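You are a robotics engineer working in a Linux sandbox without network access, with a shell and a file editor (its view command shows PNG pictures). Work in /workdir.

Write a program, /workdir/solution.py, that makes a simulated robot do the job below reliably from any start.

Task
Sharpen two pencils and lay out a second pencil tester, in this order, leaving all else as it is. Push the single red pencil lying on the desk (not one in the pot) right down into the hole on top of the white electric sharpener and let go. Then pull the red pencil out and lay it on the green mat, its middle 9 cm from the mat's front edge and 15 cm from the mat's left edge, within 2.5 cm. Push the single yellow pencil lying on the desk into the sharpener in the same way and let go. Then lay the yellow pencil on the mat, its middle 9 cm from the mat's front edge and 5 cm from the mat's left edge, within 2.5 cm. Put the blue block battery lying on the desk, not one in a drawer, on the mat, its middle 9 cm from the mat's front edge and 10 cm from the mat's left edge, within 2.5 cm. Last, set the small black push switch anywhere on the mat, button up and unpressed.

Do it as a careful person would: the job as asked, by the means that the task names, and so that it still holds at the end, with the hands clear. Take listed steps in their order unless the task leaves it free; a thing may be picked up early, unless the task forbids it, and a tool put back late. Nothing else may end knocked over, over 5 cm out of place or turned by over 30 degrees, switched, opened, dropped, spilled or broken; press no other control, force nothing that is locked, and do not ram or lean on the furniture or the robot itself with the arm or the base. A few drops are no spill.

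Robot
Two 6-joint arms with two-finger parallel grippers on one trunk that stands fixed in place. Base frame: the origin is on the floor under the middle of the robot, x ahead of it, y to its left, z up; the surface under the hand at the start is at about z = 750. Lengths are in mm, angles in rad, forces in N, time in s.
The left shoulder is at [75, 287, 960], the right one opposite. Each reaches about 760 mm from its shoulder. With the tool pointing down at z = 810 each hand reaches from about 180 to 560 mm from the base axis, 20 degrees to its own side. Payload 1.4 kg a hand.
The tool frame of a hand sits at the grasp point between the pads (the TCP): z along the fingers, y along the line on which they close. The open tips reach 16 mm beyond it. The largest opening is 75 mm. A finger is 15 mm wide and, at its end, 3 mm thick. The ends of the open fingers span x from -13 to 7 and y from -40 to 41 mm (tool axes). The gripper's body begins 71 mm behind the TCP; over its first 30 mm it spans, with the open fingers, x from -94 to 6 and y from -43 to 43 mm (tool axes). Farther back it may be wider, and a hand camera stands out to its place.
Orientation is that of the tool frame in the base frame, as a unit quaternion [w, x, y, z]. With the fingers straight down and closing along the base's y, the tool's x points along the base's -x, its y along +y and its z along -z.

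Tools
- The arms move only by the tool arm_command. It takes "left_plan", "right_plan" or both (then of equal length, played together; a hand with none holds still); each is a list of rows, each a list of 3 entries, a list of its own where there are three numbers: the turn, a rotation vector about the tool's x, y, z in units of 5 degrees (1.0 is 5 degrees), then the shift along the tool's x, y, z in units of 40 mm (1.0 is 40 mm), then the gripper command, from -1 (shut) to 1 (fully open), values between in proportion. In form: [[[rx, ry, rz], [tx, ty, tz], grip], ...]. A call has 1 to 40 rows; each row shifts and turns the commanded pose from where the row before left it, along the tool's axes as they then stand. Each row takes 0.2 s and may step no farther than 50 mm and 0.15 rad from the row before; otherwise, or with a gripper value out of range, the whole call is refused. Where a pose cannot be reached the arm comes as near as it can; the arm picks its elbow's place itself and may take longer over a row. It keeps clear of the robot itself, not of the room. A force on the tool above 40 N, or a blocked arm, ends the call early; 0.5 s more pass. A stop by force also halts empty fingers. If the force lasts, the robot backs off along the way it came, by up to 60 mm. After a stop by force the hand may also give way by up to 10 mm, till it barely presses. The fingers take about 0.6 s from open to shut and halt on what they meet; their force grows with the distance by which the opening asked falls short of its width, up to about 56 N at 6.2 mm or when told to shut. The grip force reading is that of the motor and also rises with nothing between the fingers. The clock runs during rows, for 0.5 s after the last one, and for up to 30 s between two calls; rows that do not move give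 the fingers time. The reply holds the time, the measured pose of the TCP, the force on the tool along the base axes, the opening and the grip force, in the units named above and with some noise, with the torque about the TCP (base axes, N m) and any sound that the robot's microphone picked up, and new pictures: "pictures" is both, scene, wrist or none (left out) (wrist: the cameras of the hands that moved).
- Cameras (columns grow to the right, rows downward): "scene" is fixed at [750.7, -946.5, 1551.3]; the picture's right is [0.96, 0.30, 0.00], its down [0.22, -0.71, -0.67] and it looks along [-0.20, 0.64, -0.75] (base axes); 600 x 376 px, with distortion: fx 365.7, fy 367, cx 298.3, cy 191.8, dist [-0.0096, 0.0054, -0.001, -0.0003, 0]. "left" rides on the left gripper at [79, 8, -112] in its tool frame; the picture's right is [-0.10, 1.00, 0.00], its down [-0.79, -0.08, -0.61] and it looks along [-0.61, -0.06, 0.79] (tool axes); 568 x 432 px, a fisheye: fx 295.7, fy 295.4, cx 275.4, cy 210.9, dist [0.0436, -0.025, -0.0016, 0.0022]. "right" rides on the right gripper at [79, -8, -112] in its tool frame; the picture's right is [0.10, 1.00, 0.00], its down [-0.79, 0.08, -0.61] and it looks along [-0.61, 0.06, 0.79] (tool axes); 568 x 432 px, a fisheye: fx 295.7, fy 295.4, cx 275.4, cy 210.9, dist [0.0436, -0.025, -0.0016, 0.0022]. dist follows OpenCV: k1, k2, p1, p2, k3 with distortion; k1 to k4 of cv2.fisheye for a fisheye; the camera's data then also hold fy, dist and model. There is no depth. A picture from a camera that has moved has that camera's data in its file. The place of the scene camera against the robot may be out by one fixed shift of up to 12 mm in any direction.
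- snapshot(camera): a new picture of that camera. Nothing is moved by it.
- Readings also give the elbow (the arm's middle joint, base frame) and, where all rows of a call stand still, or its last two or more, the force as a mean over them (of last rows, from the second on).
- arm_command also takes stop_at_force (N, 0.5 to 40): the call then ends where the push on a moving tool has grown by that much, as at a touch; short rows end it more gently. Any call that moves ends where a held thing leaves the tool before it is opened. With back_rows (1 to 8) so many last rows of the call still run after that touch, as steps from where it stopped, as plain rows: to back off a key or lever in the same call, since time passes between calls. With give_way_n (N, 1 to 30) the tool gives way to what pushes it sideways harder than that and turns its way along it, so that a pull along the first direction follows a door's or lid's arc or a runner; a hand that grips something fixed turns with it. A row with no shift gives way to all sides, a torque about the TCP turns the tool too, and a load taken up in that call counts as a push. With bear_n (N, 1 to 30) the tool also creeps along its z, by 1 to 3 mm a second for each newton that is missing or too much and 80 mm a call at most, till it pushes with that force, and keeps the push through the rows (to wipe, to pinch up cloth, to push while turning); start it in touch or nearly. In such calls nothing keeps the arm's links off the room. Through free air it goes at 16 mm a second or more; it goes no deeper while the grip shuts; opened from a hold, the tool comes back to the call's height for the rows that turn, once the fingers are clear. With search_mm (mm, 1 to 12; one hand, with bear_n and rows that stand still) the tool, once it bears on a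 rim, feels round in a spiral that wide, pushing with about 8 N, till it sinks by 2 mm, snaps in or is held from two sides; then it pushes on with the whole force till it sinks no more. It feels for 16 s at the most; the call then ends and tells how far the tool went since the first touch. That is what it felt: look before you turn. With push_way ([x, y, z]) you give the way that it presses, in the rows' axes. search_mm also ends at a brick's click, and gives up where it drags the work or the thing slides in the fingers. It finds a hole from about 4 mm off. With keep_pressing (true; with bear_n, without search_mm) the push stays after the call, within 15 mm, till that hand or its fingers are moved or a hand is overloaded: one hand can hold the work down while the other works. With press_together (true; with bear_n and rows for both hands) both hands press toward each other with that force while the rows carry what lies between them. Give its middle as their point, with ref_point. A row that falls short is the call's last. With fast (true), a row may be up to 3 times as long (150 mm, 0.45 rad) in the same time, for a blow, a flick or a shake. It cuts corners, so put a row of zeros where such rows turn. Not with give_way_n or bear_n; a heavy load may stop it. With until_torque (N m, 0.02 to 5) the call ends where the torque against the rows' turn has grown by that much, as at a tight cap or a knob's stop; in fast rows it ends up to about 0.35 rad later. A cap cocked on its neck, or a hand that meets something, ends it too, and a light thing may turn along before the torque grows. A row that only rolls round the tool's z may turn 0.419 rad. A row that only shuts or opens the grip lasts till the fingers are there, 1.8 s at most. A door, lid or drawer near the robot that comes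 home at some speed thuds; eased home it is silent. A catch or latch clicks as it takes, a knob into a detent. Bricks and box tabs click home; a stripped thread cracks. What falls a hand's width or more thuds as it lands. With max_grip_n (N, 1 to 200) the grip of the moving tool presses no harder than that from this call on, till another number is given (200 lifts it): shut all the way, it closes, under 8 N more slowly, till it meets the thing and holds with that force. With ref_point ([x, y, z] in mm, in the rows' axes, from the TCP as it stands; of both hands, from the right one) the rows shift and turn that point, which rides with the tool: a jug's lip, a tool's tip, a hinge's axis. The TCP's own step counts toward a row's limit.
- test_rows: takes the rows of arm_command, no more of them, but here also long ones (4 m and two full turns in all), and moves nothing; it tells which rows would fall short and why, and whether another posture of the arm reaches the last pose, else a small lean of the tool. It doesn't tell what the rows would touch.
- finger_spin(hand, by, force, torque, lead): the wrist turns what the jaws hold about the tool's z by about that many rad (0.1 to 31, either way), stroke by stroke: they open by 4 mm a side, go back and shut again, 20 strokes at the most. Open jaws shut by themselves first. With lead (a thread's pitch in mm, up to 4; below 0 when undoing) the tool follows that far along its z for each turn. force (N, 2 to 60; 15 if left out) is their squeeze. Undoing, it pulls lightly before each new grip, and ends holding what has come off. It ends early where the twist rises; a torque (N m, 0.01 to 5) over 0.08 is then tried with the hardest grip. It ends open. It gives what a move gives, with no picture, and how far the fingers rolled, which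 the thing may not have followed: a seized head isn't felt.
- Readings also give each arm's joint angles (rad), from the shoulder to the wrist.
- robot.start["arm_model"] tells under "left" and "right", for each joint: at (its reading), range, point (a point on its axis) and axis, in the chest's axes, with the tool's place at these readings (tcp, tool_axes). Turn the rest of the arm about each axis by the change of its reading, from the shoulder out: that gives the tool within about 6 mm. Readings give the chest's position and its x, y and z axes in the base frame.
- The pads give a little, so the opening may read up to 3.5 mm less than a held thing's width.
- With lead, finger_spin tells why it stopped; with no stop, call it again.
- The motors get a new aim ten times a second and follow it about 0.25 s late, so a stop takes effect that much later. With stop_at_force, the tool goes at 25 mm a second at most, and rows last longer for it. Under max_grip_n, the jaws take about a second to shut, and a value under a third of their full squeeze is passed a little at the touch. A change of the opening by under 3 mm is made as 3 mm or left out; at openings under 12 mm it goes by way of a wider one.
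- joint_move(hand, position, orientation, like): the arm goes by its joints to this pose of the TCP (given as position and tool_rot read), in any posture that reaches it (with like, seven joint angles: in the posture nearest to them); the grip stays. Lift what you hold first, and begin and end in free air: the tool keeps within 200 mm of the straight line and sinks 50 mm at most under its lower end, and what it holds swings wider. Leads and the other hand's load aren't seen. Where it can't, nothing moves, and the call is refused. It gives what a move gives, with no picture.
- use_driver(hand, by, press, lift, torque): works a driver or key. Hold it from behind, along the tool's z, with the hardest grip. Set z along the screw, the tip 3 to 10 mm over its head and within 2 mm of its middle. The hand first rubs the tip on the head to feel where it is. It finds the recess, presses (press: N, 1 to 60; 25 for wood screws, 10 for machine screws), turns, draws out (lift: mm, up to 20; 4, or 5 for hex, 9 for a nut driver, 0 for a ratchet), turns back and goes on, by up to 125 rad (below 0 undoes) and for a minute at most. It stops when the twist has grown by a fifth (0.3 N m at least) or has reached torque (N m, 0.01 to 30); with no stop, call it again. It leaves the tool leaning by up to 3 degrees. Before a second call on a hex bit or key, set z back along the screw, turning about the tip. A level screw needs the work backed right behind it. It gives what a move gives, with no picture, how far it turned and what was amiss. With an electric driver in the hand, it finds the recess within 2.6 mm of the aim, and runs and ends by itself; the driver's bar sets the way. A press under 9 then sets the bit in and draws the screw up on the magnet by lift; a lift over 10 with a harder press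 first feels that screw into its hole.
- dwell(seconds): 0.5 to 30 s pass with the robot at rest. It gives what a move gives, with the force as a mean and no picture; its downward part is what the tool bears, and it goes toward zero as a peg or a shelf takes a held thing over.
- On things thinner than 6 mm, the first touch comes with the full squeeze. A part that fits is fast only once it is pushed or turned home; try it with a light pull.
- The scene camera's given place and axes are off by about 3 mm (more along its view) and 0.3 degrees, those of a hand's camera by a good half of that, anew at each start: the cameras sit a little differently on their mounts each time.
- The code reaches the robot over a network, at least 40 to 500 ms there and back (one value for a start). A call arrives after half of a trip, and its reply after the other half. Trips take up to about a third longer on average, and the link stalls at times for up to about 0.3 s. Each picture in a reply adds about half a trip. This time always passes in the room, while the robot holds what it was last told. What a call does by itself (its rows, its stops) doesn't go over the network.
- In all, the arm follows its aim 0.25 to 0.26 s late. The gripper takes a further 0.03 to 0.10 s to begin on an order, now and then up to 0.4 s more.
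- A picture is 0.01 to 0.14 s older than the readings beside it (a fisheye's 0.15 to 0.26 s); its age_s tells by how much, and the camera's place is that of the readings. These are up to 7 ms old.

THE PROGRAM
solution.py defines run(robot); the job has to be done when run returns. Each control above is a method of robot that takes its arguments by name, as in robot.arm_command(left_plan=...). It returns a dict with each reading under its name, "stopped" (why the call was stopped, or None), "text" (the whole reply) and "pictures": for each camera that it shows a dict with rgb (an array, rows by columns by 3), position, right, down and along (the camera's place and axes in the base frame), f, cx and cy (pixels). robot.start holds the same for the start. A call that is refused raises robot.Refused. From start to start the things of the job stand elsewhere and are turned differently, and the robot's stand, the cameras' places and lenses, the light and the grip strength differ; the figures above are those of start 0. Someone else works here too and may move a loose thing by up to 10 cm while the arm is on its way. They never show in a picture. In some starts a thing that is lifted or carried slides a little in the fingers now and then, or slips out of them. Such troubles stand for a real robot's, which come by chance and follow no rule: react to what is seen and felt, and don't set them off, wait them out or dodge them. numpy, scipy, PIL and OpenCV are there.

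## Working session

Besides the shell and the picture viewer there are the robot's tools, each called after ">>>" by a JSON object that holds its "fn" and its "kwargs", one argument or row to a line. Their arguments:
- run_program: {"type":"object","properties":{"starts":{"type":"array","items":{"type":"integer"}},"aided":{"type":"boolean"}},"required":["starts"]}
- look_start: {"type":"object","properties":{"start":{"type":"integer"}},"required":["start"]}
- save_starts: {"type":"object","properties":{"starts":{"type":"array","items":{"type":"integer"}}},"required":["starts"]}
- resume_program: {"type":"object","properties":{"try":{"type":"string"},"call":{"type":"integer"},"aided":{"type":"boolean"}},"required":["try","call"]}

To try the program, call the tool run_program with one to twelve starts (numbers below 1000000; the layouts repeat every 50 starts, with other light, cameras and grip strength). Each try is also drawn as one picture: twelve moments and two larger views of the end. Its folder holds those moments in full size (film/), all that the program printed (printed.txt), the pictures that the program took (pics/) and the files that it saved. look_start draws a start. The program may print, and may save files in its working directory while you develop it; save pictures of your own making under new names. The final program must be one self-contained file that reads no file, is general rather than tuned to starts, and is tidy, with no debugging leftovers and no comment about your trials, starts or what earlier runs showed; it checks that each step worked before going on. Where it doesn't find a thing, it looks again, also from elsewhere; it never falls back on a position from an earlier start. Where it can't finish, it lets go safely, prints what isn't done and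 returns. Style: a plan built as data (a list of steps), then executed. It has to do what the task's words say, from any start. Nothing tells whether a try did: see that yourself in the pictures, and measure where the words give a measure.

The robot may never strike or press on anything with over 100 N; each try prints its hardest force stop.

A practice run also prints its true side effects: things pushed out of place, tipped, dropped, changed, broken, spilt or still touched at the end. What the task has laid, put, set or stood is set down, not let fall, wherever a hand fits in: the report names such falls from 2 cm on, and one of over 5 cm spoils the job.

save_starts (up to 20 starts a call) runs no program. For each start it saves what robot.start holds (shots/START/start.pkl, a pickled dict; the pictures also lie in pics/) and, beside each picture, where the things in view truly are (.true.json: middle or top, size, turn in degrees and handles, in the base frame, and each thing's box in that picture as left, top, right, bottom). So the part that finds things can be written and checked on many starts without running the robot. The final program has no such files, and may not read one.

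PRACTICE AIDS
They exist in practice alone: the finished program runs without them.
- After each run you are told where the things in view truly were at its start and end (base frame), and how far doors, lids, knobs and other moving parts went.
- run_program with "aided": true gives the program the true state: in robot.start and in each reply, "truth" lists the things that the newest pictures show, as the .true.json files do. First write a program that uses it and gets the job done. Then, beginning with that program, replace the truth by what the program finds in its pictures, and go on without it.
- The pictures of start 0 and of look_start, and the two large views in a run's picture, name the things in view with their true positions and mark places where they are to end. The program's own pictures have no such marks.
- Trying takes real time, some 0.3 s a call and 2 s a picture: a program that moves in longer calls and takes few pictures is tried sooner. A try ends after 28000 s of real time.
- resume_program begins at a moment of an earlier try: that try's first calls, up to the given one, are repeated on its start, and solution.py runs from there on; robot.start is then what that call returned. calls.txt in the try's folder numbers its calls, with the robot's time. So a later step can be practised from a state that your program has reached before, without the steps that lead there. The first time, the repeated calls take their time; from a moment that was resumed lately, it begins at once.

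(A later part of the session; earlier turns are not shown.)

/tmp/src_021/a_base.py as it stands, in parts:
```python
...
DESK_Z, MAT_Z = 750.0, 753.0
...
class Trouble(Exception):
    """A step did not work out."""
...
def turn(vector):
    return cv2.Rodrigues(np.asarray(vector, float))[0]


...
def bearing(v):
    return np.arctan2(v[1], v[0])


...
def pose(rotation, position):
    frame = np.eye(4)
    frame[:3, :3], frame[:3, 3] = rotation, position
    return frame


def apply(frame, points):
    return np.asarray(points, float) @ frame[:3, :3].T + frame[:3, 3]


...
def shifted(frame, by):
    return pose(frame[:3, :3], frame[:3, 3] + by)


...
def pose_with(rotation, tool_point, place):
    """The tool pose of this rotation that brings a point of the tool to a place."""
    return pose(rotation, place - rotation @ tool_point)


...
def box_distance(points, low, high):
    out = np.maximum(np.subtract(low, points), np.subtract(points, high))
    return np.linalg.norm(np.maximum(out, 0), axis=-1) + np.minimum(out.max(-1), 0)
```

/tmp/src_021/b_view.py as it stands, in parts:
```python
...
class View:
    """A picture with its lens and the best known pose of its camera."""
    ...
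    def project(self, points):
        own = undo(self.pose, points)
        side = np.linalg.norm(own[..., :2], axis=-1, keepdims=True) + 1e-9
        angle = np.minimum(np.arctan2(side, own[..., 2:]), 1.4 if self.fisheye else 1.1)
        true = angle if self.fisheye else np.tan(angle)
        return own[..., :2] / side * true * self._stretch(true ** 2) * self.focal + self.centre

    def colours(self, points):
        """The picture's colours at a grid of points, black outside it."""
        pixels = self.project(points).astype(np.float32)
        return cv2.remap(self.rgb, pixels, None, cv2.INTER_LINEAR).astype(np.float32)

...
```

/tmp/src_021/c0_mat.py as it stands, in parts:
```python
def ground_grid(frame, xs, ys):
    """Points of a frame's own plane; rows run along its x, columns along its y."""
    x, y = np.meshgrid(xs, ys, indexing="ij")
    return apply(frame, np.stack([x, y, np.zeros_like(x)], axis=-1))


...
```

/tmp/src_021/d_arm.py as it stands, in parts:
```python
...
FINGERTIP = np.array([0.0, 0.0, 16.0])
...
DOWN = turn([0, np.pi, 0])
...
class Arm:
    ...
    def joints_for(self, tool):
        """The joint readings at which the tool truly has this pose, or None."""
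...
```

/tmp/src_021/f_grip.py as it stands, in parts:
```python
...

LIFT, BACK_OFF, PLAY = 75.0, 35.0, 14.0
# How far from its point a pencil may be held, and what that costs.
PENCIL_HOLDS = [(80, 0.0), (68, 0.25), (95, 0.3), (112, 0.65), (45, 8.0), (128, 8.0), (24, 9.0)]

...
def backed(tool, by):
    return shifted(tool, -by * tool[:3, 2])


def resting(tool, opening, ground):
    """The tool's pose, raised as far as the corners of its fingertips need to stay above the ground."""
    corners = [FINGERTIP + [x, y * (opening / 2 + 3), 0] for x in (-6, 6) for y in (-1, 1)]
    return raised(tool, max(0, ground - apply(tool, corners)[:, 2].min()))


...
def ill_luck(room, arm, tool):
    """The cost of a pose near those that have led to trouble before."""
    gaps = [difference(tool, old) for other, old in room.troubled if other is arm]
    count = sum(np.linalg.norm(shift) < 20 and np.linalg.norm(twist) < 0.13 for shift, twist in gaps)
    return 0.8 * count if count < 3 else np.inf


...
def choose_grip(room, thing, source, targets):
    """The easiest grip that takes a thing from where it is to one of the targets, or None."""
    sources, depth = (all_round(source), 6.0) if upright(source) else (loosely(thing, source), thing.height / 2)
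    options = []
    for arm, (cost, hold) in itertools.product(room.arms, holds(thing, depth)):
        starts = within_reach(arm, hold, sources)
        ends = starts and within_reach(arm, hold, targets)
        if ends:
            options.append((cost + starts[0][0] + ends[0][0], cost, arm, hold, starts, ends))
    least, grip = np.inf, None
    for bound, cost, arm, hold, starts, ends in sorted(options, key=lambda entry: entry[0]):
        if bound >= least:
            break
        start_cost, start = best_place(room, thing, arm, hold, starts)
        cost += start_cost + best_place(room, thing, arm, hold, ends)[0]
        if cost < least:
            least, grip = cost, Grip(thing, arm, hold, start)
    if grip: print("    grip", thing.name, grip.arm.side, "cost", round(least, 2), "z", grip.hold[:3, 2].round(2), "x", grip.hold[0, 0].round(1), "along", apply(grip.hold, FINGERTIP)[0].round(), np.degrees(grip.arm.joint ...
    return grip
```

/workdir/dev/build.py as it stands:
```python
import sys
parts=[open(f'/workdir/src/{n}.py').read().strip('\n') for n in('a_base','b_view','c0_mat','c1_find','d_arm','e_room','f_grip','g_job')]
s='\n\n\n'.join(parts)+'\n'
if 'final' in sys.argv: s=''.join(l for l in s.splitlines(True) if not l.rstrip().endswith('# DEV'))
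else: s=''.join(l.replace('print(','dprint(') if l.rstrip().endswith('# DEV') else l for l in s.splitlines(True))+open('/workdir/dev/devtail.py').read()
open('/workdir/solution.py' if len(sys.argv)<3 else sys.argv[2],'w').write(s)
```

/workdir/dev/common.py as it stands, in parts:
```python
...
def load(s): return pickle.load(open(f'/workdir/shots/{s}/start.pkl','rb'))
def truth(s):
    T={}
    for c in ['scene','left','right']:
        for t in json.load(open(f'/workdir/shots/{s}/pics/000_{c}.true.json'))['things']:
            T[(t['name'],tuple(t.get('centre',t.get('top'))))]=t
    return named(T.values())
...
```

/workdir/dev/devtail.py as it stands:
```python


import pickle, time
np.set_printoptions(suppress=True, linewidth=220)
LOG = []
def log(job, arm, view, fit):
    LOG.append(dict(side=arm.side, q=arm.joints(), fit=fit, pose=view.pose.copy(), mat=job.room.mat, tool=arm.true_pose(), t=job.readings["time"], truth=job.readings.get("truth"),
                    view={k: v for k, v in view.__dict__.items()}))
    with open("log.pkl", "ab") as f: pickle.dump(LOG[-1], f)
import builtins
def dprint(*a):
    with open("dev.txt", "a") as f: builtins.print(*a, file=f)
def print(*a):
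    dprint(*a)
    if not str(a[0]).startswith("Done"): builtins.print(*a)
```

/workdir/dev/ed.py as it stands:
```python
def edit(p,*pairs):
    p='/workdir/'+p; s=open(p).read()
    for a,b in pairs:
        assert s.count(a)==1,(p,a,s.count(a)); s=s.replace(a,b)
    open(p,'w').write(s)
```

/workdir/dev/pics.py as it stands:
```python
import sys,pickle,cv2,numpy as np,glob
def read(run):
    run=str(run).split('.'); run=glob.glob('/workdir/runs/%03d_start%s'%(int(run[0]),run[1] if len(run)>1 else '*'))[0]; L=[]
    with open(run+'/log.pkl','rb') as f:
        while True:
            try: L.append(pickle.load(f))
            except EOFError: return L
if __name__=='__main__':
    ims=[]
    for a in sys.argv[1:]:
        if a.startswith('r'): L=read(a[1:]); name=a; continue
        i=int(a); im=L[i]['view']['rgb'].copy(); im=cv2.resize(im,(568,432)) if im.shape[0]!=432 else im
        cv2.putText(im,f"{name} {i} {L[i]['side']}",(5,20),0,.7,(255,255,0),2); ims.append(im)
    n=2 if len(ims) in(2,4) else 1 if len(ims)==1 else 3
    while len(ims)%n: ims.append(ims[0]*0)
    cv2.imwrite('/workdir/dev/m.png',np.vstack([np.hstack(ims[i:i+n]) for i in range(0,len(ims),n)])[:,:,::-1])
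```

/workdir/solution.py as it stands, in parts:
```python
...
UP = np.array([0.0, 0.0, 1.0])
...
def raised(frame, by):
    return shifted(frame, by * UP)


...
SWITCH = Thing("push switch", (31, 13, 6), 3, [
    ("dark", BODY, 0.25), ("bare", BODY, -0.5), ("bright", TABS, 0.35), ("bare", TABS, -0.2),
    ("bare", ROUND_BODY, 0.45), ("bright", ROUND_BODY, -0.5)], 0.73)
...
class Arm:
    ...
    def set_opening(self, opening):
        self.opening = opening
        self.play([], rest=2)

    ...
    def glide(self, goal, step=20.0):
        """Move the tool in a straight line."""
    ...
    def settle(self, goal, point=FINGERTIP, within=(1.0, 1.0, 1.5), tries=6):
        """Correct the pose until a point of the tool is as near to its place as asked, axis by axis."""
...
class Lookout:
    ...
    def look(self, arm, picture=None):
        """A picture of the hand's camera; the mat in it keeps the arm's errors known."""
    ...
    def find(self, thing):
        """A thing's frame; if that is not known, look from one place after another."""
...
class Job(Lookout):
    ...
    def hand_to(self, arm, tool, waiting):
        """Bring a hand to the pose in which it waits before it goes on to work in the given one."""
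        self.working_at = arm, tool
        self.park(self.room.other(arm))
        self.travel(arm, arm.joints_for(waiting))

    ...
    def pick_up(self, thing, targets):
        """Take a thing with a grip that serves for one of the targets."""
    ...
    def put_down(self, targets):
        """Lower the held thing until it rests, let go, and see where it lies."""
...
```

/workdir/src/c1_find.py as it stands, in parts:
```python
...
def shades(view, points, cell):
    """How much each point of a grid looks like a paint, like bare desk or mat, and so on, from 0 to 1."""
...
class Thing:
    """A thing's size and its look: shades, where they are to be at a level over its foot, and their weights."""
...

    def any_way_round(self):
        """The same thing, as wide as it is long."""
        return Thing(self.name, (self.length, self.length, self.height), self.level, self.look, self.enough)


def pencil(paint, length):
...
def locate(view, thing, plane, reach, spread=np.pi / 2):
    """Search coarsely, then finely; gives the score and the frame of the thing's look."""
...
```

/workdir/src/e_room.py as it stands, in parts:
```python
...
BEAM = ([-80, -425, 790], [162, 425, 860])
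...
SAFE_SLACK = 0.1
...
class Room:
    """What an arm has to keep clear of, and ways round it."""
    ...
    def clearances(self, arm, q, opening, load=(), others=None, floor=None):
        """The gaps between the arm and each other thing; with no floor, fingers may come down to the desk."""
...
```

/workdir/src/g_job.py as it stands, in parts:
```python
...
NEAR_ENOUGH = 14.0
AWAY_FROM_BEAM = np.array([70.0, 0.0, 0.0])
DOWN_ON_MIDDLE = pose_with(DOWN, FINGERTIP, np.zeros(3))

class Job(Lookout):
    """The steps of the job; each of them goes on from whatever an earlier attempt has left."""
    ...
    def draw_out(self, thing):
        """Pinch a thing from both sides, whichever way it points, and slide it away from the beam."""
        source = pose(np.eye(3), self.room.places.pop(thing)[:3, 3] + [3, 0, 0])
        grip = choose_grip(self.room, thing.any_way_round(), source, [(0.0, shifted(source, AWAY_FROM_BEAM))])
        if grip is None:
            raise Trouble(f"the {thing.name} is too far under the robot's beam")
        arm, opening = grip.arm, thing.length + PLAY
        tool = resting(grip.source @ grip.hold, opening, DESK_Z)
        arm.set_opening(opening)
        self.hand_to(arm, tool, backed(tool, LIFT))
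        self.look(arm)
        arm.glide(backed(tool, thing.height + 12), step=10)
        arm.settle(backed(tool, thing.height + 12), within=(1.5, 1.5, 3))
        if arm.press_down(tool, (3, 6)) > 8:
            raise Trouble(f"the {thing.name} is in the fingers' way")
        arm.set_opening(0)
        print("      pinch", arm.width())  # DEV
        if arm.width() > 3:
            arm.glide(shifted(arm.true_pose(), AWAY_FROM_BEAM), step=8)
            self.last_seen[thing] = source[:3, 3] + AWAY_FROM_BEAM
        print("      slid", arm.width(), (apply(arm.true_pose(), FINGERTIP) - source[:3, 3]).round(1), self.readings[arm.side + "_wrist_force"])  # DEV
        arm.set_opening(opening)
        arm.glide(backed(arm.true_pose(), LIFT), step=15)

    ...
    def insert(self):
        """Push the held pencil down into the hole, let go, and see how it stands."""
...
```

View /workdir/dev/m.png

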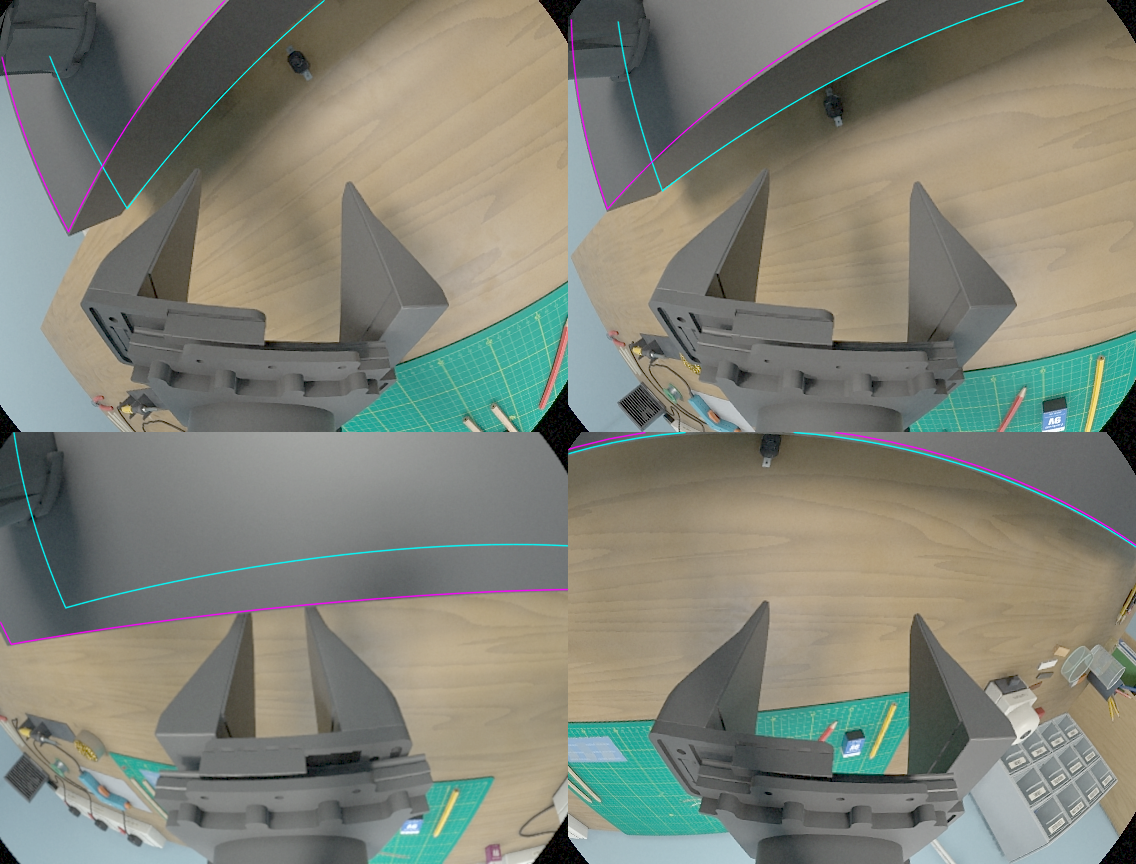

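```bash
cd /workdir && python3 - <<'EOF'
import sys
sys.path.insert(0,'/workdir/dev')
from ed import edit
edit('src/c1_find.py',
('''
    def any_way_round(self):
        """The same thing, as wide as it is long."""
        return Thing(self.name, (self.length, self.length, self.height), self.level, self.look, self.enough)
''',''))
edit('src/f_grip.py',
('''LIFT, BACK_OFF, PLAY = 75.0, 35.0, 14.0
''','''LIFT, BACK_OFF, PLAY = 75.0, 35.0, 14.0
AWAY_FROM_BEAM = np.array([75.0, 0.0, 0.0])
'''),
('''np.degrees(grip.arm.joints_for(grip.source @ grip.hold)).round())  # DEV
    return grip
''','''np.degrees(grip.arm.joints_for(grip.source @ grip.hold)).round())  # DEV
    return grip


def choose_pinch(room, middle, opening):
    """The arm and the pose, leaning away from the beam, that best bring the open fingers round a point."""
    best = np.inf, None, None
    for arm, tilt, short in itertools.product(room.arms, np.radians([12, 20, 28]), (0, 4, 8)):
        tips = [middle[0] + short, middle[1], DESK_Z]
        tool = resting(pose_with(turn([0, tilt, 0]) @ DOWN, FINGERTIP, tips), opening, DESK_Z)
        joints = [arm.joints_for(way) for way in (tool, backed(tool, LIFT), shifted(tool, AWAY_FROM_BEAM))]
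        if min(map(arm.slack, joints)) > SAFE_SLACK:
            gap = min(room.clearances(arm, q, opening, floor=DESK_Z - 25).min() for q in joints)
            cost = 0.15 * max(0, 12 - gap) + 0.2 * short + tilt + 0.001 * np.linalg.norm(arm.base - middle)
            cost += ill_luck(room, arm, tool)
            if gap > 2 and cost < best[0]:
                best = cost, arm, tool
                print("    pinch", arm.side, np.degrees(tilt).round(), short, round(gap, 1), np.degrees(joints[0]).round())  # DEV
    return best[1:]
'''))
edit('src/g_job.py',
('''AWAY_FROM_BEAM = np.array([70.0, 0.0, 0.0])
''',''),
('''        source = pose(np.eye(3), self.room.places.pop(thing)[:3, 3] + [3, 0, 0])
        grip = choose_grip(self.room, thing.any_way_round(), source, [(0.0, shifted(source, AWAY_FROM_BEAM))])
        if grip is None:
            raise Trouble(f"the {thing.name} is too far under the robot's beam")
        arm, opening = grip.arm, thing.length + PLAY
        tool = resting(grip.source @ grip.hold, opening, DESK_Z)
''','''        middle, opening = self.room.places.pop(thing)[:3, 3], thing.length + PLAY
        arm, tool = choose_pinch(self.room, middle, opening)
        if arm is None:
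            raise Trouble(f"the {thing.name} is too far under the robot's beam")
'''),
('''source[:3, 3] + AWAY_FROM_BEAM''','''middle + AWAY_FROM_BEAM'''),
('''FINGERTIP) - source[:3, 3]).round(1)''','''FINGERTIP) - middle).round(1)'''))
EOF
cat > dev/t24.py <<'EOF'
import sys,os,io,contextlib; sys.path.insert(0,'/workdir/dev')
import common
os.system('python3 /workdir/dev/build.py final /tmp/t24.py'); exec(open('/tmp/t24.py').read())
class R: pass
r=R(); r.start=common.load(45); job=Job(r); T=common.truth(45)
job.room=Room(pose(np.eye(3),[441,0,753]),job.arms); job.room.hole=np.array([490,170,847.])
for x in (140,145,150,155,160,170,185,200,215):
    row=[]
    for y in (-380,-330,-280,-220,-160,-100,-40,20,80,140,200):
        arm,t=choose_pinch(job.room,np.array([x,y,753.]),45)
        if arm:
            gap=job.room.clearances(arm,arm.joints_for(t),45,floor=725).min()
            row.append('%s%+3.0f/%+2.0f/%2.0f'%(arm.side[0],np.degrees(np.arcsin(t[0,2])),apply(t,FINGERTIP)[0]-x,gap))
        else: row.append('     -    ')
    print(x,' '.join(row),flush=True)
EOF
time python3 dev/t24.py; python3 dev/build.py; grep -n "" runs/021_start1645/calls.txt | awk -F'[ ]+' 'NR>=150 && NR<=166' | cut -c1-110
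```

```text
140      -          -          -          -          -          -          -          -          -          -          -    
145      -          -          -          -          -          -          -          -          -          -          -    
150 r-28/+8/ 3 r-28/+8/ 3 r-28/+8/ 3 r-28/+8/ 3 r-28/+8/ 3 r-28/+8/ 3 r-28/+8/ 3 l-28/+8/ 3 l-28/+8/ 3 l-28/+8/ 3 l-28/+8/ 3
155 r-28/+4/ 4 r-28/+4/ 4 r-28/+4/ 4 r-28/+4/ 4 r-28/+4/ 4 r-28/+4/ 4 r-28/+4/ 4 l-28/+4/ 4 l-28/+4/ 4 l-28/+4/ 4 l-28/+4/ 4
160 r-28/+0/ 5 r-28/+0/ 5 r-28/+0/ 5 r-28/+0/ 5 r-28/+0/ 5 r-28/+0/ 5 r-28/+0/ 5 l-28/+0/ 5 l-28/+0/ 5 l-28/+0/ 5 l-28/+0/ 5
170 r-28/+0/13 r-28/+0/13 r-28/+0/13 r-28/+0/13 r-28/+0/13 r-28/+0/13 r-28/+0/13 l-28/+0/13 l-28/+0/13 l-28/+0/13 l-28/+0/13
185 r-12/+0/14 r-20/+0/21 r-20/+0/19 r-12/+0/14 r-12/+0/14 r-12/+0/14 r-12/+0/14 l-12/+0/14 l-12/+0/14 l-12/+0/14 l-12/+0/14
200 r-12/+0/19 r-12/+0/19 r-12/+0/17 r-12/+0/19 r-12/+0/19 r-12/+0/19 r-12/+0/19 l-12/+0/19 l-12/+0/19 l-12/+0/19 l-12/+0/19
215 r-12/+0/19 r-12/+0/19 r-12/+0/19 r-12/+0/19 r-12/+0/19 r-12/+0/19 r-12/+0/19 l-12/+0/19 l-12/+0/19 l-12/+0/19 l-12/+0/19
150:150 262.3 s arm_command
151:151 265.1 s arm_command
152:152 265.2 s snapshot
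153:153 267.6 s arm_command
154:154 267.6 s snapshot
155:155 270.5 s arm_command
156:156 272.3 s arm_command
157:157 272.4 s snapshot
158:158 274.6 s arm_command
159:159 274.6 s snapshot
160:160 277.5 s arm_command
161:161 277.5 s snapshot
162:162 280.0 s arm_command
163:163 280.0 s snapshot
164:164 284.0 s arm_command
165:165 284.1 s snapshot
166:166 288.2 s arm_command
real	0m7.105s
user	0m7.187s
sys	0m0.108s
```

```bash
cd /workdir && cat > dev/beamtail.py <<'EOF'


def setup(job):
    rng = np.random.default_rng(int(abs(sum(job.robot.start["left_wrist_force"]) * 1000 + job.robot.start["pictures"]["scene"]["rgb"].mean() * 1000)))
    x, y, yaw = rng.uniform(150, 190), rng.uniform(-320, 60), rng.uniform(0, np.pi)
    off = job.arms[1].errors[6]
    targets = [(abs(dy) / 30 + abs(k), pose(turn(UP * (yaw + f + 0.3 * k)), [228 + off, y + dy, 753])) for f in (0, np.pi) for dy in (0, 30, -30, 60) for k in (0, 1, -1)]
    job.pick_up(SWITCH, targets)
    job.put_down(targets)
    m = job.find(SWITCH)[:3, 3]
    arm, end = choose_pinch(job.room, np.array([x + off + 16, m[1], 753]), 10)
    begin = shifted(end, [m[0] + 32 - apply(end, FINGERTIP)[0], 0, 1.5])
    arm.set_opening(5)
    job.hand_to(arm, begin, backed(begin, LIFT))
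    arm.glide(backed(begin, 10)); arm.settle(begin)
    arm.glide(raised(end, 1.5), step=5); arm.settle(raised(end, 1.5))
    arm.glide(shifted(end, [25, 0, 5])); arm.glide(backed(shifted(end, [25, 0, 5]), LIFT))
    job.room.places.pop(SWITCH)
    job.look(arm)
    print("SETUP", round(x), [(t["centre"], t["yaw"], t["tilt"]) for t in job.readings.get("truth", []) if t["name"] == "push switch"])


PLAN = [PLAN[0], ("setup", setup), PLAN[6]]
EOF
python3 dev/build.py && cat dev/beamtail.py >> solution.py
```

```text
(no output)
```

>>> {"fn": "run_program", "kwargs": {
  "starts": [3,5,11,24,27],
  "aided": true
}}

```text
start 3: the program ran to its end; ended at 1214 s after 508 calls; force stops 0; side effects: none; picture: runs/022_start3/film.png
truly, at the start (base frame, mm): blunt pencil middle [341.0, -104.0, 753.0], turned 0.0 degrees; sharpener hole top [490.0, 120.0, 810.0], turned -90.0 degrees; craft mat middle [666.0, -350.0, 751.0], turned -90.0 degrees; blunt pencil middle [340.0, -10.0, 753.0], turned 180.0 degrees; block battery middle [374.0, -150.0, 759.0], turned -90.0 degrees; push switch middle [246.0, -152.0, 753.0], turned 139.0 degrees; electric pencil sharpener middle [490.0, 120.0, 798.0], turned -90.0 degrees; shavings drawer middle [475.0, 120.0, 764.0], slid to 0.0 (shut 0.0, open 48.0); beech block middle [403.0, 261.0, 754.0], turned -103.0 degrees; acrylic bar middle [437.0, 244.0, 752.0], turned -88.0 degrees; glued pencil middle [627.0, -268.0, 762.0], turned 9.0 degrees; steel bar middle [471.0, 268.0, 752.0], turned -96.0 degrees; glued pencil middle [631.0, -302.0, 762.0], turned 9.0 degrees; copper strip middle [505.0, 250.0, 751.0], turned -81.0 degrees; taped battery middle [644.0, -282.0, 762.0], turned -81.0 degrees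; wire middle [684.0, -196.0, 756.0]
truly, at the end (base frame, mm): blunt pencil middle [341.0, -104.0, 753.0], turned 0.0 degrees; sharpener hole top [490.0, 120.0, 810.0], turned -90.0 degrees; craft mat middle [666.0, -350.0, 751.0], turned -90.0 degrees; blunt pencil middle [340.0, -16.0, 753.0], turned 174.0 degrees; block battery middle [374.0, -150.0, 759.0], turned -90.0 degrees; finished pencil tester middle [272.0, 500.0, 762.0], turned -90.0 degrees; beech block middle [403.0, 261.0, 754.0], turned -103.0 degrees; glass test dish middle [445.0, 370.0, 765.0], turned -90.0 degrees; water beaker middle [440.0, 475.0, 796.0], turned -90.0 degrees; acrylic bar middle [437.0, 244.0, 752.0], turned -88.0 degrees; steel bar middle [471.0, 268.0, 752.0], turned -96.0 degrees; copper strip middle [505.0, 250.0, 751.0], turned -81.0 degrees; roll of clear tape middle [420.0, 565.0, 759.0], turned -90.0 degrees; electric pencil sharpener middle [490.0, 120.0, 798.0], turned -90.0 degrees; shavings drawer middle [475.0, 120.0, 764.0], slid to 0.0 (shut 0.0, open 48.0); pencil middle [511.0, 577.0, 828.0], turned -76.0 degrees
truly, parts that move: shavings drawer slides from 0 (shut) to 48 (open) mm: 0 at the start, 0 to 0 on the way, 0 at the end; push switch button slides from 0 (shut) to 2 (open) mm: -0 at the start, -0 to -0 on the way, -0 at the end; sharpener power switch turns from -10 (shut) to 10 (open) degrees: 10 at the start, 10 to 10 on the way, 10 at the end; tester button slides from 0 (shut) to 2 (open) mm: -0 at the start, -0 to -0 on the way, -0 at the end; lamp button slides from 0 (shut) to 3 (open) mm: -0 at the start, -0 to -0 on the way, -0 at the end
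SETUP 153 [([164.0, -2.0, 753.0], 155.0, 0)]
Trouble: the push switch is too far under the robot's beam
Trouble: the push switch is too far under the robot's beam
Trouble: the push switch is nowhere to be seen
Trouble: the push switch is too far under the robot's beam
Trouble: the push switch is nowhere to be seen
Trouble: the push switch is nowhere to be seen
Trouble: the push switch is nowhere to be seen
Trouble: the push switch is too far under the robot's beam
Trouble: the push switch is nowhere to be seen
Trouble: the push switch is nowhere to be seen
Not done: set the push switch on the mat

start 5: the program ran to its end; ended at 221 s after 117 calls; force stops 0; side effects: none; picture: runs/022_start5/film.png
truly, at the start (base frame, mm): blunt pencil middle [318.0, -58.0, 753.0], turned 0.0 degrees; sharpener hole top [490.0, 170.0, 810.0], turned -90.0 degrees; craft mat middle [666.0, -300.0, 751.0], turned -90.0 degrees; blunt pencil middle [346.0, 4.0, 753.0], turned 180.0 degrees; block battery middle [374.0, -100.0, 759.0], turned -90.0 degrees; push switch middle [240.0, -236.0, 753.0], turned -1.0 degrees; electric pencil sharpener middle [490.0, 170.0, 798.0], turned -90.0 degrees; shavings drawer middle [475.0, 170.0, 764.0], slid to 0.0 (shut 0.0, open 48.0); beech block middle [403.0, 311.0, 754.0], turned -103.0 degrees; acrylic bar middle [437.0, 294.0, 752.0], turned -88.0 degrees; release card middle [501.0, -480.0, 753.0], turned -87.0 degrees; glued pencil middle [627.0, -218.0, 762.0], turned 9.0 degrees; glued pencil middle [631.0, -252.0, 762.0], turned 9.0 degrees; wire middle [636.0, -230.0, 772.0]; steel bar middle [471.0, 318.0, 752.0], turned -96.0 degrees; copper strip middle [505.0, 300.0, 751.0], turned -81.0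 degrees
truly, at the end (base frame, mm): blunt pencil middle [318.0, -58.0, 753.0], turned 0.0 degrees; sharpener hole top [490.0, 170.0, 810.0], turned -90.0 degrees; craft mat middle [666.0, -300.0, 751.0], turned -90.0 degrees; blunt pencil middle [346.0, 4.0, 753.0], turned 180.0 degrees; block battery middle [374.0, -100.0, 759.0], turned -90.0 degrees; push switch middle [478.0, -204.0, 756.0], turned -46.0 degrees; beech block middle [403.0, 311.0, 754.0], turned -103.0 degrees; acrylic bar middle [437.0, 294.0, 752.0], turned -88.0 degrees; finished pencil tester middle [272.0, 550.0, 762.0], turned -90.0 degrees; glass test dish middle [445.0, 420.0, 765.0], turned -90.0 degrees; steel bar middle [471.0, 318.0, 752.0], turned -96.0 degrees; water beaker middle [440.0, 525.0, 796.0], turned -90.0 degrees; push switch button middle [478.0, -204.0, 762.0], slid to -0.0 (shut 0.0, open 2.0); electric pencil sharpener middle [490.0, 170.0, 798.0], turned -90.0 degrees; copper strip middle [505.0, 300.0, 751.0], turned -81.0 degrees; tape strip middle [499.0, -447.0, 754.0], its own corners [[480.0, -437.0, 754.0], [479.0, -456.0, 754.0], [518.0, -457.0, 758.0], [518.0, -438.0, 758.0]], 100% lying open
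truly, parts that move: shavings drawer slides from 0 (shut) to 48 (open) mm: 0 at the start, 0 to 0 on the way, 0 at the end; push switch button slides from 0 (shut) to 2 (open) mm: -0 at the start, -0 to -0 on the way, -0 at the end
SETUP 185 [([209.0, -190.0, 753.0], -46.0, 0)]

start 11: the program ran to its end; ended at 327 s after 151 calls; force stops 0; side effects: none; picture: runs/022_start11/film.png
truly, at the start (base frame, mm): blunt pencil middle [376.0, -59.0, 753.0], turned 0.0 degrees; sharpener hole top [540.0, 170.0, 810.0], turned -90.0 degrees; craft mat middle [716.0, -300.0, 751.0], turned -90.0 degrees; blunt pencil middle [400.0, 33.0, 753.0], turned 180.0 degrees; block battery middle [424.0, -100.0, 759.0], turned -90.0 degrees; push switch middle [248.0, -109.0, 753.0], turned 107.0 degrees; electric pencil sharpener middle [540.0, 170.0, 798.0], turned -90.0 degrees; shavings drawer middle [525.0, 170.0, 764.0], slid to 0.0 (shut 0.0, open 48.0); beech block middle [453.0, 311.0, 754.0], turned -103.0 degrees; acrylic bar middle [487.0, 294.0, 752.0], turned -88.0 degrees; steel bar middle [521.0, 318.0, 752.0], turned -96.0 degrees
truly, at the end (base frame, mm): blunt pencil middle [376.0, -59.0, 753.0], turned 0.0 degrees; sharpener hole top [540.0, 170.0, 810.0], turned -90.0 degrees; craft mat middle [716.0, -300.0, 751.0], turned -90.0 degrees; blunt pencil middle [400.0, 33.0, 753.0], turned 180.0 degrees; block battery middle [424.0, -100.0, 759.0], turned -90.0 degrees; push switch middle [531.0, -97.0, 756.0], turned 135.0 degrees; beech block middle [453.0, 311.0, 754.0], turned -103.0 degrees; finished pencil tester middle [322.0, 550.0, 762.0], turned -90.0 degrees; acrylic bar middle [487.0, 294.0, 752.0], turned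 -88.0 degrees; glass test dish middle [495.0, 420.0, 765.0], turned -90.0 degrees; water beaker middle [490.0, 525.0, 796.0], turned -90.0 degrees; steel bar middle [521.0, 318.0, 752.0], turned -96.0 degrees; electric pencil sharpener middle [540.0, 170.0, 798.0], turned -90.0 degrees; copper strip middle [555.0, 300.0, 751.0], turned -81.0 degrees; shavings drawer middle [525.0, 170.0, 764.0], slid to 0.0 (shut 0.0, open 48.0); release card middle [551.0, -480.0, 753.0], turned -87.0 degrees
truly, parts that move: shavings drawer slides from 0 (shut) to 48 (open) mm: 0 at the start, 0 to 0 on the way, 0 at the end; push switch button slides from 0 (shut) to 2 (open) mm: -0 at the start, -0 to -0 on the way, -0 at the end; sharpener power switch turns from -10 (shut) to 10 (open) degrees: 10 at the start, 10 to 10 on the way, 10 at the end; lamp button slides from 0 (shut) to 3 (open) mm: -0 at the start, -0 to -0 on the way, -0 at the end; tester button slides from 0 (shut) to 2 (open) mm: -0 at the start, -0 to -0 on the way, -0 at the end
SETUP 168 [([167.0, -218.0, 753.0], 47.0, 0)]
Trouble: the push switch is nowhere to be seen

start 24: the program ran to its end; ended at 194 s after 102 calls; force stops 0; side effects: none; picture: runs/022_start24/film.png
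truly, at the start (base frame, mm): blunt pencil middle [391.0, 49.0, 753.0], turned 0.0 degrees; sharpener hole top [540.0, 220.0, 810.0], turned -90.0 degrees; craft mat middle [716.0, -250.0, 751.0], turned -90.0 degrees; blunt pencil middle [390.0, 76.0, 753.0], turned 180.0 degrees; block battery middle [424.0, -50.0, 759.0], turned -90.0 degrees; push switch middle [221.0, -144.0, 753.0], turned 176.0 degrees; push switch button middle [221.0, -144.0, 759.0], slid to -0.0 (shut 0.0, open 2.0); electric pencil sharpener middle [540.0, 220.0, 798.0], turned -90.0 degrees; shavings drawer middle [525.0, 220.0, 764.0], slid to 0.0 (shut 0.0, open 48.0); beech block middle [453.0, 361.0, 754.0], turned -103.0 degrees; acrylic bar middle [487.0, 344.0, 752.0], turned -88.0 degrees; steel bar middle [521.0, 368.0, 752.0], turned -96.0 degrees; copper strip middle [555.0, 350.0, 751.0], turned -81.0 degrees; glued pencil middle [677.0, -168.0, 762.0], turned 9.0 degrees; glued pencil middle [681.0, -202.0, 762.0], turned 9.0 degrees
truly, at the end (base frame, mm): blunt pencil middle [391.0, 49.0, 753.0], turned 0.0 degrees; sharpener hole top [540.0, 220.0, 810.0], turned -90.0 degrees; craft mat middle [716.0, -250.0, 751.0], turned -90.0 degrees; blunt pencil middle [390.0, 76.0, 753.0], turned 180.0 degrees; block battery middle [424.0, -50.0, 759.0], turned -90.0 degrees; push switch middle [530.0, -148.0, 756.0], turned -180.0 degrees; beech block middle [453.0, 361.0, 754.0], turned -103.0 degrees; acrylic bar middle [487.0, 344.0, 752.0], turned -88.0 degrees; finished pencil tester middle [322.0, 600.0, 762.0], turned -90.0 degrees; glass test dish middle [495.0, 470.0, 765.0], turned -90.0 degrees; steel bar middle [521.0, 368.0, 752.0], turned -96.0 degrees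; electric pencil sharpener middle [540.0, 220.0, 798.0], turned -90.0 degrees; shavings drawer middle [525.0, 220.0, 764.0], slid to 0.0 (shut 0.0, open 48.0); copper strip middle [555.0, 350.0, 751.0], turned -81.0 degrees; brass wool tin middle [470.0, -575.0, 766.0], turned -90.0 degrees; water beaker middle [490.0, 575.0, 796.0], turned -90.0 degrees
truly, parts that move: push switch button slides from 0 (shut) to 2 (open) mm: -0 at the start, -0 to -0 on the way, -0 at the end; shavings drawer slides from 0 (shut) to 48 (open) mm: 0 at the start, 0 to 0 on the way, 0 at the end; tester button slides from 0 (shut) to 2 (open) mm: -0 at the start, -0 to -0 on the way, -0 at the end
SETUP 181 [([182.0, -311.0, 753.0], 123.0, 0)]

start 27: the program ran to its end; ended at 186 s after 102 calls; force stops 0; side effects: none; picture: runs/022_start27/film.png
truly, at the start (base frame, mm): blunt pencil middle [351.0, -59.0, 753.0], turned 0.0 degrees; sharpener hole top [490.0, 170.0, 810.0], turned -90.0 degrees; craft mat middle [666.0, -300.0, 751.0], turned -90.0 degrees; blunt pencil middle [341.0, 4.0, 753.0], turned 180.0 degrees; block battery middle [374.0, -100.0, 759.0], turned -90.0 degrees; push switch middle [225.0, -180.0, 753.0], turned -23.0 degrees; electric pencil sharpener middle [490.0, 170.0, 798.0], turned -90.0 degrees; shavings drawer middle [475.0, 170.0, 764.0], slid to 0.0 (shut 0.0, open 48.0); beech block middle [403.0, 311.0, 754.0], turned -103.0 degrees; acrylic bar middle [437.0, 294.0, 752.0], turned -88.0 degrees; glued pencil middle [627.0, -218.0, 762.0], turned 9.0 degrees; glued pencil middle [631.0, -252.0, 762.0], turned 9.0 degrees; release card middle [501.0, -480.0, 753.0], turned -87.0 degrees; taped battery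 middle [644.0, -232.0, 762.0], turned -81.0 degrees; steel bar middle [471.0, 318.0, 752.0], turned -96.0 degrees; copper strip middle [505.0, 300.0, 751.0], turned -81.0 degrees
truly, at the end (base frame, mm): blunt pencil middle [351.0, -59.0, 753.0], turned 0.0 degrees; sharpener hole top [490.0, 170.0, 810.0], turned -90.0 degrees; craft mat middle [666.0, -300.0, 751.0], turned -90.0 degrees; blunt pencil middle [341.0, 4.0, 753.0], turned 180.0 degrees; block battery middle [374.0, -100.0, 759.0], turned -90.0 degrees; push switch middle [480.0, -200.0, 756.0], turned -46.0 degrees; beech block middle [403.0, 311.0, 754.0], turned -103.0 degrees; acrylic bar middle [437.0, 294.0, 752.0], turned -88.0 degrees; finished pencil tester middle [272.0, 550.0, 762.0], turned -90.0 degrees; glass test dish middle [445.0, 420.0, 765.0], turned -90.0 degrees; steel bar middle [471.0, 318.0, 752.0], turned -96.0 degrees; water beaker middle [440.0, 525.0, 796.0], turned -90.0 degrees; electric pencil sharpener middle [490.0, 170.0, 798.0], turned -90.0 degrees; copper strip middle [505.0, 300.0, 751.0], turned -81.0 degrees; shavings drawer middle [475.0, 170.0, 764.0], slid to 0.0 (shut 0.0, open 48.0); release card middle [501.0, -480.0, 753.0], turned -87.0 degrees
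truly, parts that move: shavings drawer slides from 0 (shut) to 48 (open) mm: 0 at the start, 0 to 0 on the way, 0 at the end; push switch button slides from 0 (shut) to 2 (open) mm: -0 at the start, -0 to -0 on the way, -0 at the end
SETUP 177 [([174.0, -251.0, 753.0], -28.0, 0)]
```

```bash
cd /workdir && for s in 11 24 27; do echo == $s; awk '/SETUP/,0' runs/022_start$s/dev.txt | grep -v "look " | awk '/notice push/{printf "%s ", $4; next} /notice/{next} {print}' | cut -c1-260 | grep -v "press 3"; done; echo == 3; awk '/SETUP/,0' runs/022_start3/dev.txt | grep -B1 "notice push" | grep -v "^--" | paste - - | awk '{print $2,$3,$(NF-5),$(NF-4),$(NF-3),$(NF-2),$(NF-1),$NF}' | head -28
```

```text
== 11
SETUP 168 [([167.0, -218.0, 753.0], 47.0, 0)]
Done: setup
0.61 0.61 0.59 0.43 0.72 0.6 0.59 0.58 0.54 0.61 0.6 0.59 0.57 0.58 0.54 0.56 0.54 0.54 0.57 0.51 0.56 0.58 0.63 0.59 0.68 0.68 Trouble: the push switch is nowhere to be seen
0.75     pinch right 12.0 8 5.7 [ 22.  19. 145.  30.  86.  25.]
    pinch right 20.0 4 4.9 [ 20.  26. 138.  37.  84.  23.]
    pinch right 28.0 0 4.2 [ 19.  34. 132.  44.  82.  20.]
      press 6 [ 1.  -0.6  0.4] [2.4, -2.2, 11.9]
      pinch 16.0
      slid 16.0 [76.8 -0.1  1. ] [-2.9, 0.3, 0.9]
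0.95     grip push switch right cost 2.41 z [-0.14  0.   -0.99] x -1.0 along 0.0 [ 27.  26. 131.  33.  92. -11.]
      press 6 [ 1.2  0.  -0.7] [-0.2, 1.0, 11.5]
      shut 11.5 60.1
      press 6 [-0.6  0.4 -0.7] [-6.3, -3.5, 5.6]
0.92 Done: set the push switch on the mat
== 24
SETUP 181 [([182.0, -311.0, 753.0], 123.0, 0)]
Done: setup
0.55 0.58 0.58 0.79     grip push switch right cost 7.58 z [-0.14  0.   -0.99] x -1.0 along 0.0 [ -9.  19. 146.  33.  95.  34.]
    pinch right 12.0 0 2.4 [ -4.  18. 146.  30.  89.  -5.]
    pinch right 20.0 0 16.5 [ -4.  26. 139.  38.  89.  -5.]
      press 6 [-0.3  0.1 -0.1] [2.0, 0.6, 12.4]
      pinch 16.1
      slid 16.1 [75.   0.3 -0.3] [-2.5, 0.0, 1.7]
0.98     grip push switch right cost 1.8 z [ 0.14  0.   -0.99] x -1.0 along 0.0 [ -4.  16. 143.  23.  98.  41.]
      press 6 [-0.7  0.1 -1.1] [-0.2, -0.9, 13.1]
      shut 11.7 59.3
      press 6 [-0.5  0.4  1. ] [-8.6, -1.7, 4.8]
0.79 Done: set the push switch on the mat
== 27
SETUP 177 [([174.0, -251.0, 753.0], -28.0, 0)]
Done: setup
0.6 0.82     grip push switch right cost 6.2 z [-0.28  0.   -0.96] x -1.0 along 0.0 [  8.  21. 145.  32.  88.  35.]
    pinch right 12.0 0 3.7 [ 15.  17. 148.  28.  88.  14.]
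    pinch right 20.0 0 10.2 [ 14.  25. 141.  36.  87.  12.]
    pinch right 28.0 0 12.8 [ 13.  33. 133.  43.  86.  11.]
      press 6 [ 0.8 -0.2 -0.4] [2.8, -0.6, 10.6]
      pinch 11.5
      slid 11.5 [75.  -2.4 -0. ] [-3.0, 0.9, 1.2]
0.97     grip push switch right cost 2.45 z [-0.14  0.   -0.99] x -1.0 along 0.0 [ 11.  23. 135.  31.  90.  13.]
      press 6 [-0.8  0.4 -1.6] [-1.9, -2.0, 7.7]
      shut 11.5 52.3
      press 6 [ 0.1 -0.8 -1.9] [-5.6, -1.2, 3.5]
0.91 Done: set the push switch on the mat
== 3
13 right 0.75 [-277.4 49. 0. ] -25
16 right 0.57 [-294.9 -29.1 0. ] -17
17 right 0.57 [-294.3 -26.7 0. ] -21
18 left 0.61 [-210.5 -55. 0. ] -9
19 left 0.61 [-200.3 139.6 0. ] 59
20 right 0.59 [-42.5 -93.5 0. ] 91
21 right 0.61 [-36. -95.5 0. ] 86
22 left 0.74 [-293.2 -26.7 0. ] -10
23 left 0.61 [-208.5 -46.5 0. ] -9
24 left 0.6 [-169.1 2.3 0. ] -35
25 right switch 0.57 [-119. 5. 0.] -7
26 right 0.59 [-36.5 -94.5 0. ] -91
27 right 0.55 [16.9 29.8 0. ] -10
28 right [ 5.4 16.4 0. ] 8
29 right 0.56 [-252.6 -382.5 0. ] -78
30 right switch 0.5 [-177. -327. 0.] -78
31 left 0.78 [-292.9 -25.3 0. ] -10
33 left 0.57 [-236.8 -107.1 0. ] -74
34 left switch 0.6 [-168. 2. 0.] -30
35 right 0.59 [-42.5 -93. 0. ] -91
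36 right 0.61 [-36. -94.5 0. ] 91
37 right 0.55 [14.3 29.4 0. ] -8
38 right [ 8.1 19.5 0. ] 8
39 right 0.62 [-172.6 -341.4 0. ] -44
40 right 0.5 [-176.5 -326. 0. ] -78
41 left 0.72 [-294.5 -25.9 0. ] -10
42 left 0.6 [-47.9 237.5 0. ] 8
43 right [ -29.5 -316.1 0. ] -17
```

```bash
cd /workdir && cat dev/t21.py | head -40; cat > dev/t27.py <<'EOF'
import sys,os; sys.path.insert(0,'/workdir/dev')
import pics
os.system('python3 /workdir/dev/build.py final /tmp/t24.py'); exec(open('/tmp/t24.py').read())
ims=[]
for run,p,first in (('22.11',(167-491,-218),14),('22.3',(-293,-26),16),('21.1645',(-271,-217),36)):
    L=pics.read(run); k=0; seen=[]
    for i,e in enumerate(L[first:],first):
        v=View.__new__(View); v.__dict__.update(e['view']); at=apply(e['mat'],[*p,0]); px=v.project(at); eye=v.pose[:3,3]
        if not(10<px[0]<558 and 10<px[1]<300) or np.linalg.norm(eye-at)>330 or any(np.linalg.norm(eye-s)<15 for s in seen): continue
        if box_distance(np.linspace(eye,at,40)-(e['mat'][:3,3]-[491 if run=='22.11' else 441,e['mat'][1,3],753]),*BEAM).min()<0: continue
        seen.append(eye)
        sc,f=locate(v,SWITCH,pose(np.eye(3),at),8)
        s=np.arange(-30,30,.5); g=ground_grid(f,s,s); sh=shades(v,g,.5)
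        im=np.uint8(np.clip(255*(v.colours(g)/160.)**.7,0,255)); lay=np.uint8(255*np.dstack([sh['bare'],sh['bright'],sh['dark']]))
        t=np.vstack([im,lay]).copy(); d=eye-at
        cv2.putText(t,'%d %.2f'%(i,sc),(2,12),0,.45,(255,255,0),1); cv2.putText(t,'el%.0f b%.0f'%(np.degrees(np.arcsin(d[2]/np.linalg.norm(d))),np.degrees(bearing(d))),(2,116),0,.4,(255,255,0),1); ims.append(t); k+=1
        if k==6: break
while len(ims)%9: ims.append(ims[0]*0)
cv2.imwrite('dev/m.png',np.vstack([np.hstack(ims[i:i+9]) for i in range(0,len(ims),9)])[:,:,::-1])
EOF
python3 dev/t27.py
```

```text
# true and false scores of the looks in logged pictures:  t21.py THING RUNS... ; caches nothing
import sys; sys.path.insert(0,'/workdir/dev')
from t20 import *
import t20, multiprocessing as mp
name=sys.argv[1]; TH=dict(switch=(SWITCH,'push switch'),battery=(BATTERY,'block battery'),hole=(HOLE,'sharpener hole'))[name]
th=TH[0]; step=int(sys.argv[2])
def one(a):
    key,i,e=a; v=mkview(e); ts=[t for t in e['truth'] if t['name']==TH[1]]; true=np.nan; c=None; d=np.nan; off=np.nan
    if ts and (th is HOLE or ts[0]['foot_top_z'][0]<754.5):
        t=ts[0]; fr=own(key,e,t,750+th.level if th is HOLE else t['foot_top_z'][0]+th.level); c=fr[:3,3]; px=v.project(c); d=np.linalg.norm(c-v.pose[:3,3])
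        if 30<px[0]<538 and 20<px[1]<400 and d<330:
            # hidden by the gripper?
            patch=v.rgb[max(0,int(px[1])-22):int(px[1])+22,int(px[0])-22:int(px[0])+22].max(2)
            if px[1]<165 or (patch<60).mean()<0.25:
                true,f=locate(v,th,fr,8); off=np.linalg.norm(f[:3,3]-c)
    false=(np.nan,None)
    if i%step==0:
        aim=v.on_level(np.array([280.,140]),750+th.level); 
        sc,f=locate(v,th,pose(e['mat'][:3,:3],aim),200)
        m=undo(e['mat'],f[:3,3])
        if (not ts or np.linalg.norm(f[:2,3]-own(key,e,ts[0],750)[:2,3])>(15 if ts and (th is HOLE or ts[0]['foot_top_z'][0]<754.5) else 90)) and box_distance(m,[-340,-600,-200],[240,420,200])<0: false=(sc,m)
    return key,i,true,d,off,false
if __name__=='__main__':
    with mp.Pool(2) as p: R=p.map(one,list(entries([int(x) for x in sys.argv[3:]])),8)
    T=sorted([r for r in R if r[2]==r[2]],key=lambda r:r[2]); print(len(T),'true pct',np.percentile([r[2] for r in T],[0,2,5,10,25,50,90]))
    print(' '.join('%s/%d:%.2f(%.0f)'%(r[0],r[1],r[2],r[3]) for r in T[:24]))
    F=sorted([r for r in R if r[5][0]==r[5][0]],key=lambda r:-r[5][0]); print(len(F),'false pct',np.percentile([r[5][0] for r in F],[100,99,95,90,50]))
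    print(' '.join('%s/%d:%.2f%s'%(r[0],r[1],r[5][0],r[5][1][:2].round()) for r in F[:12]))
```

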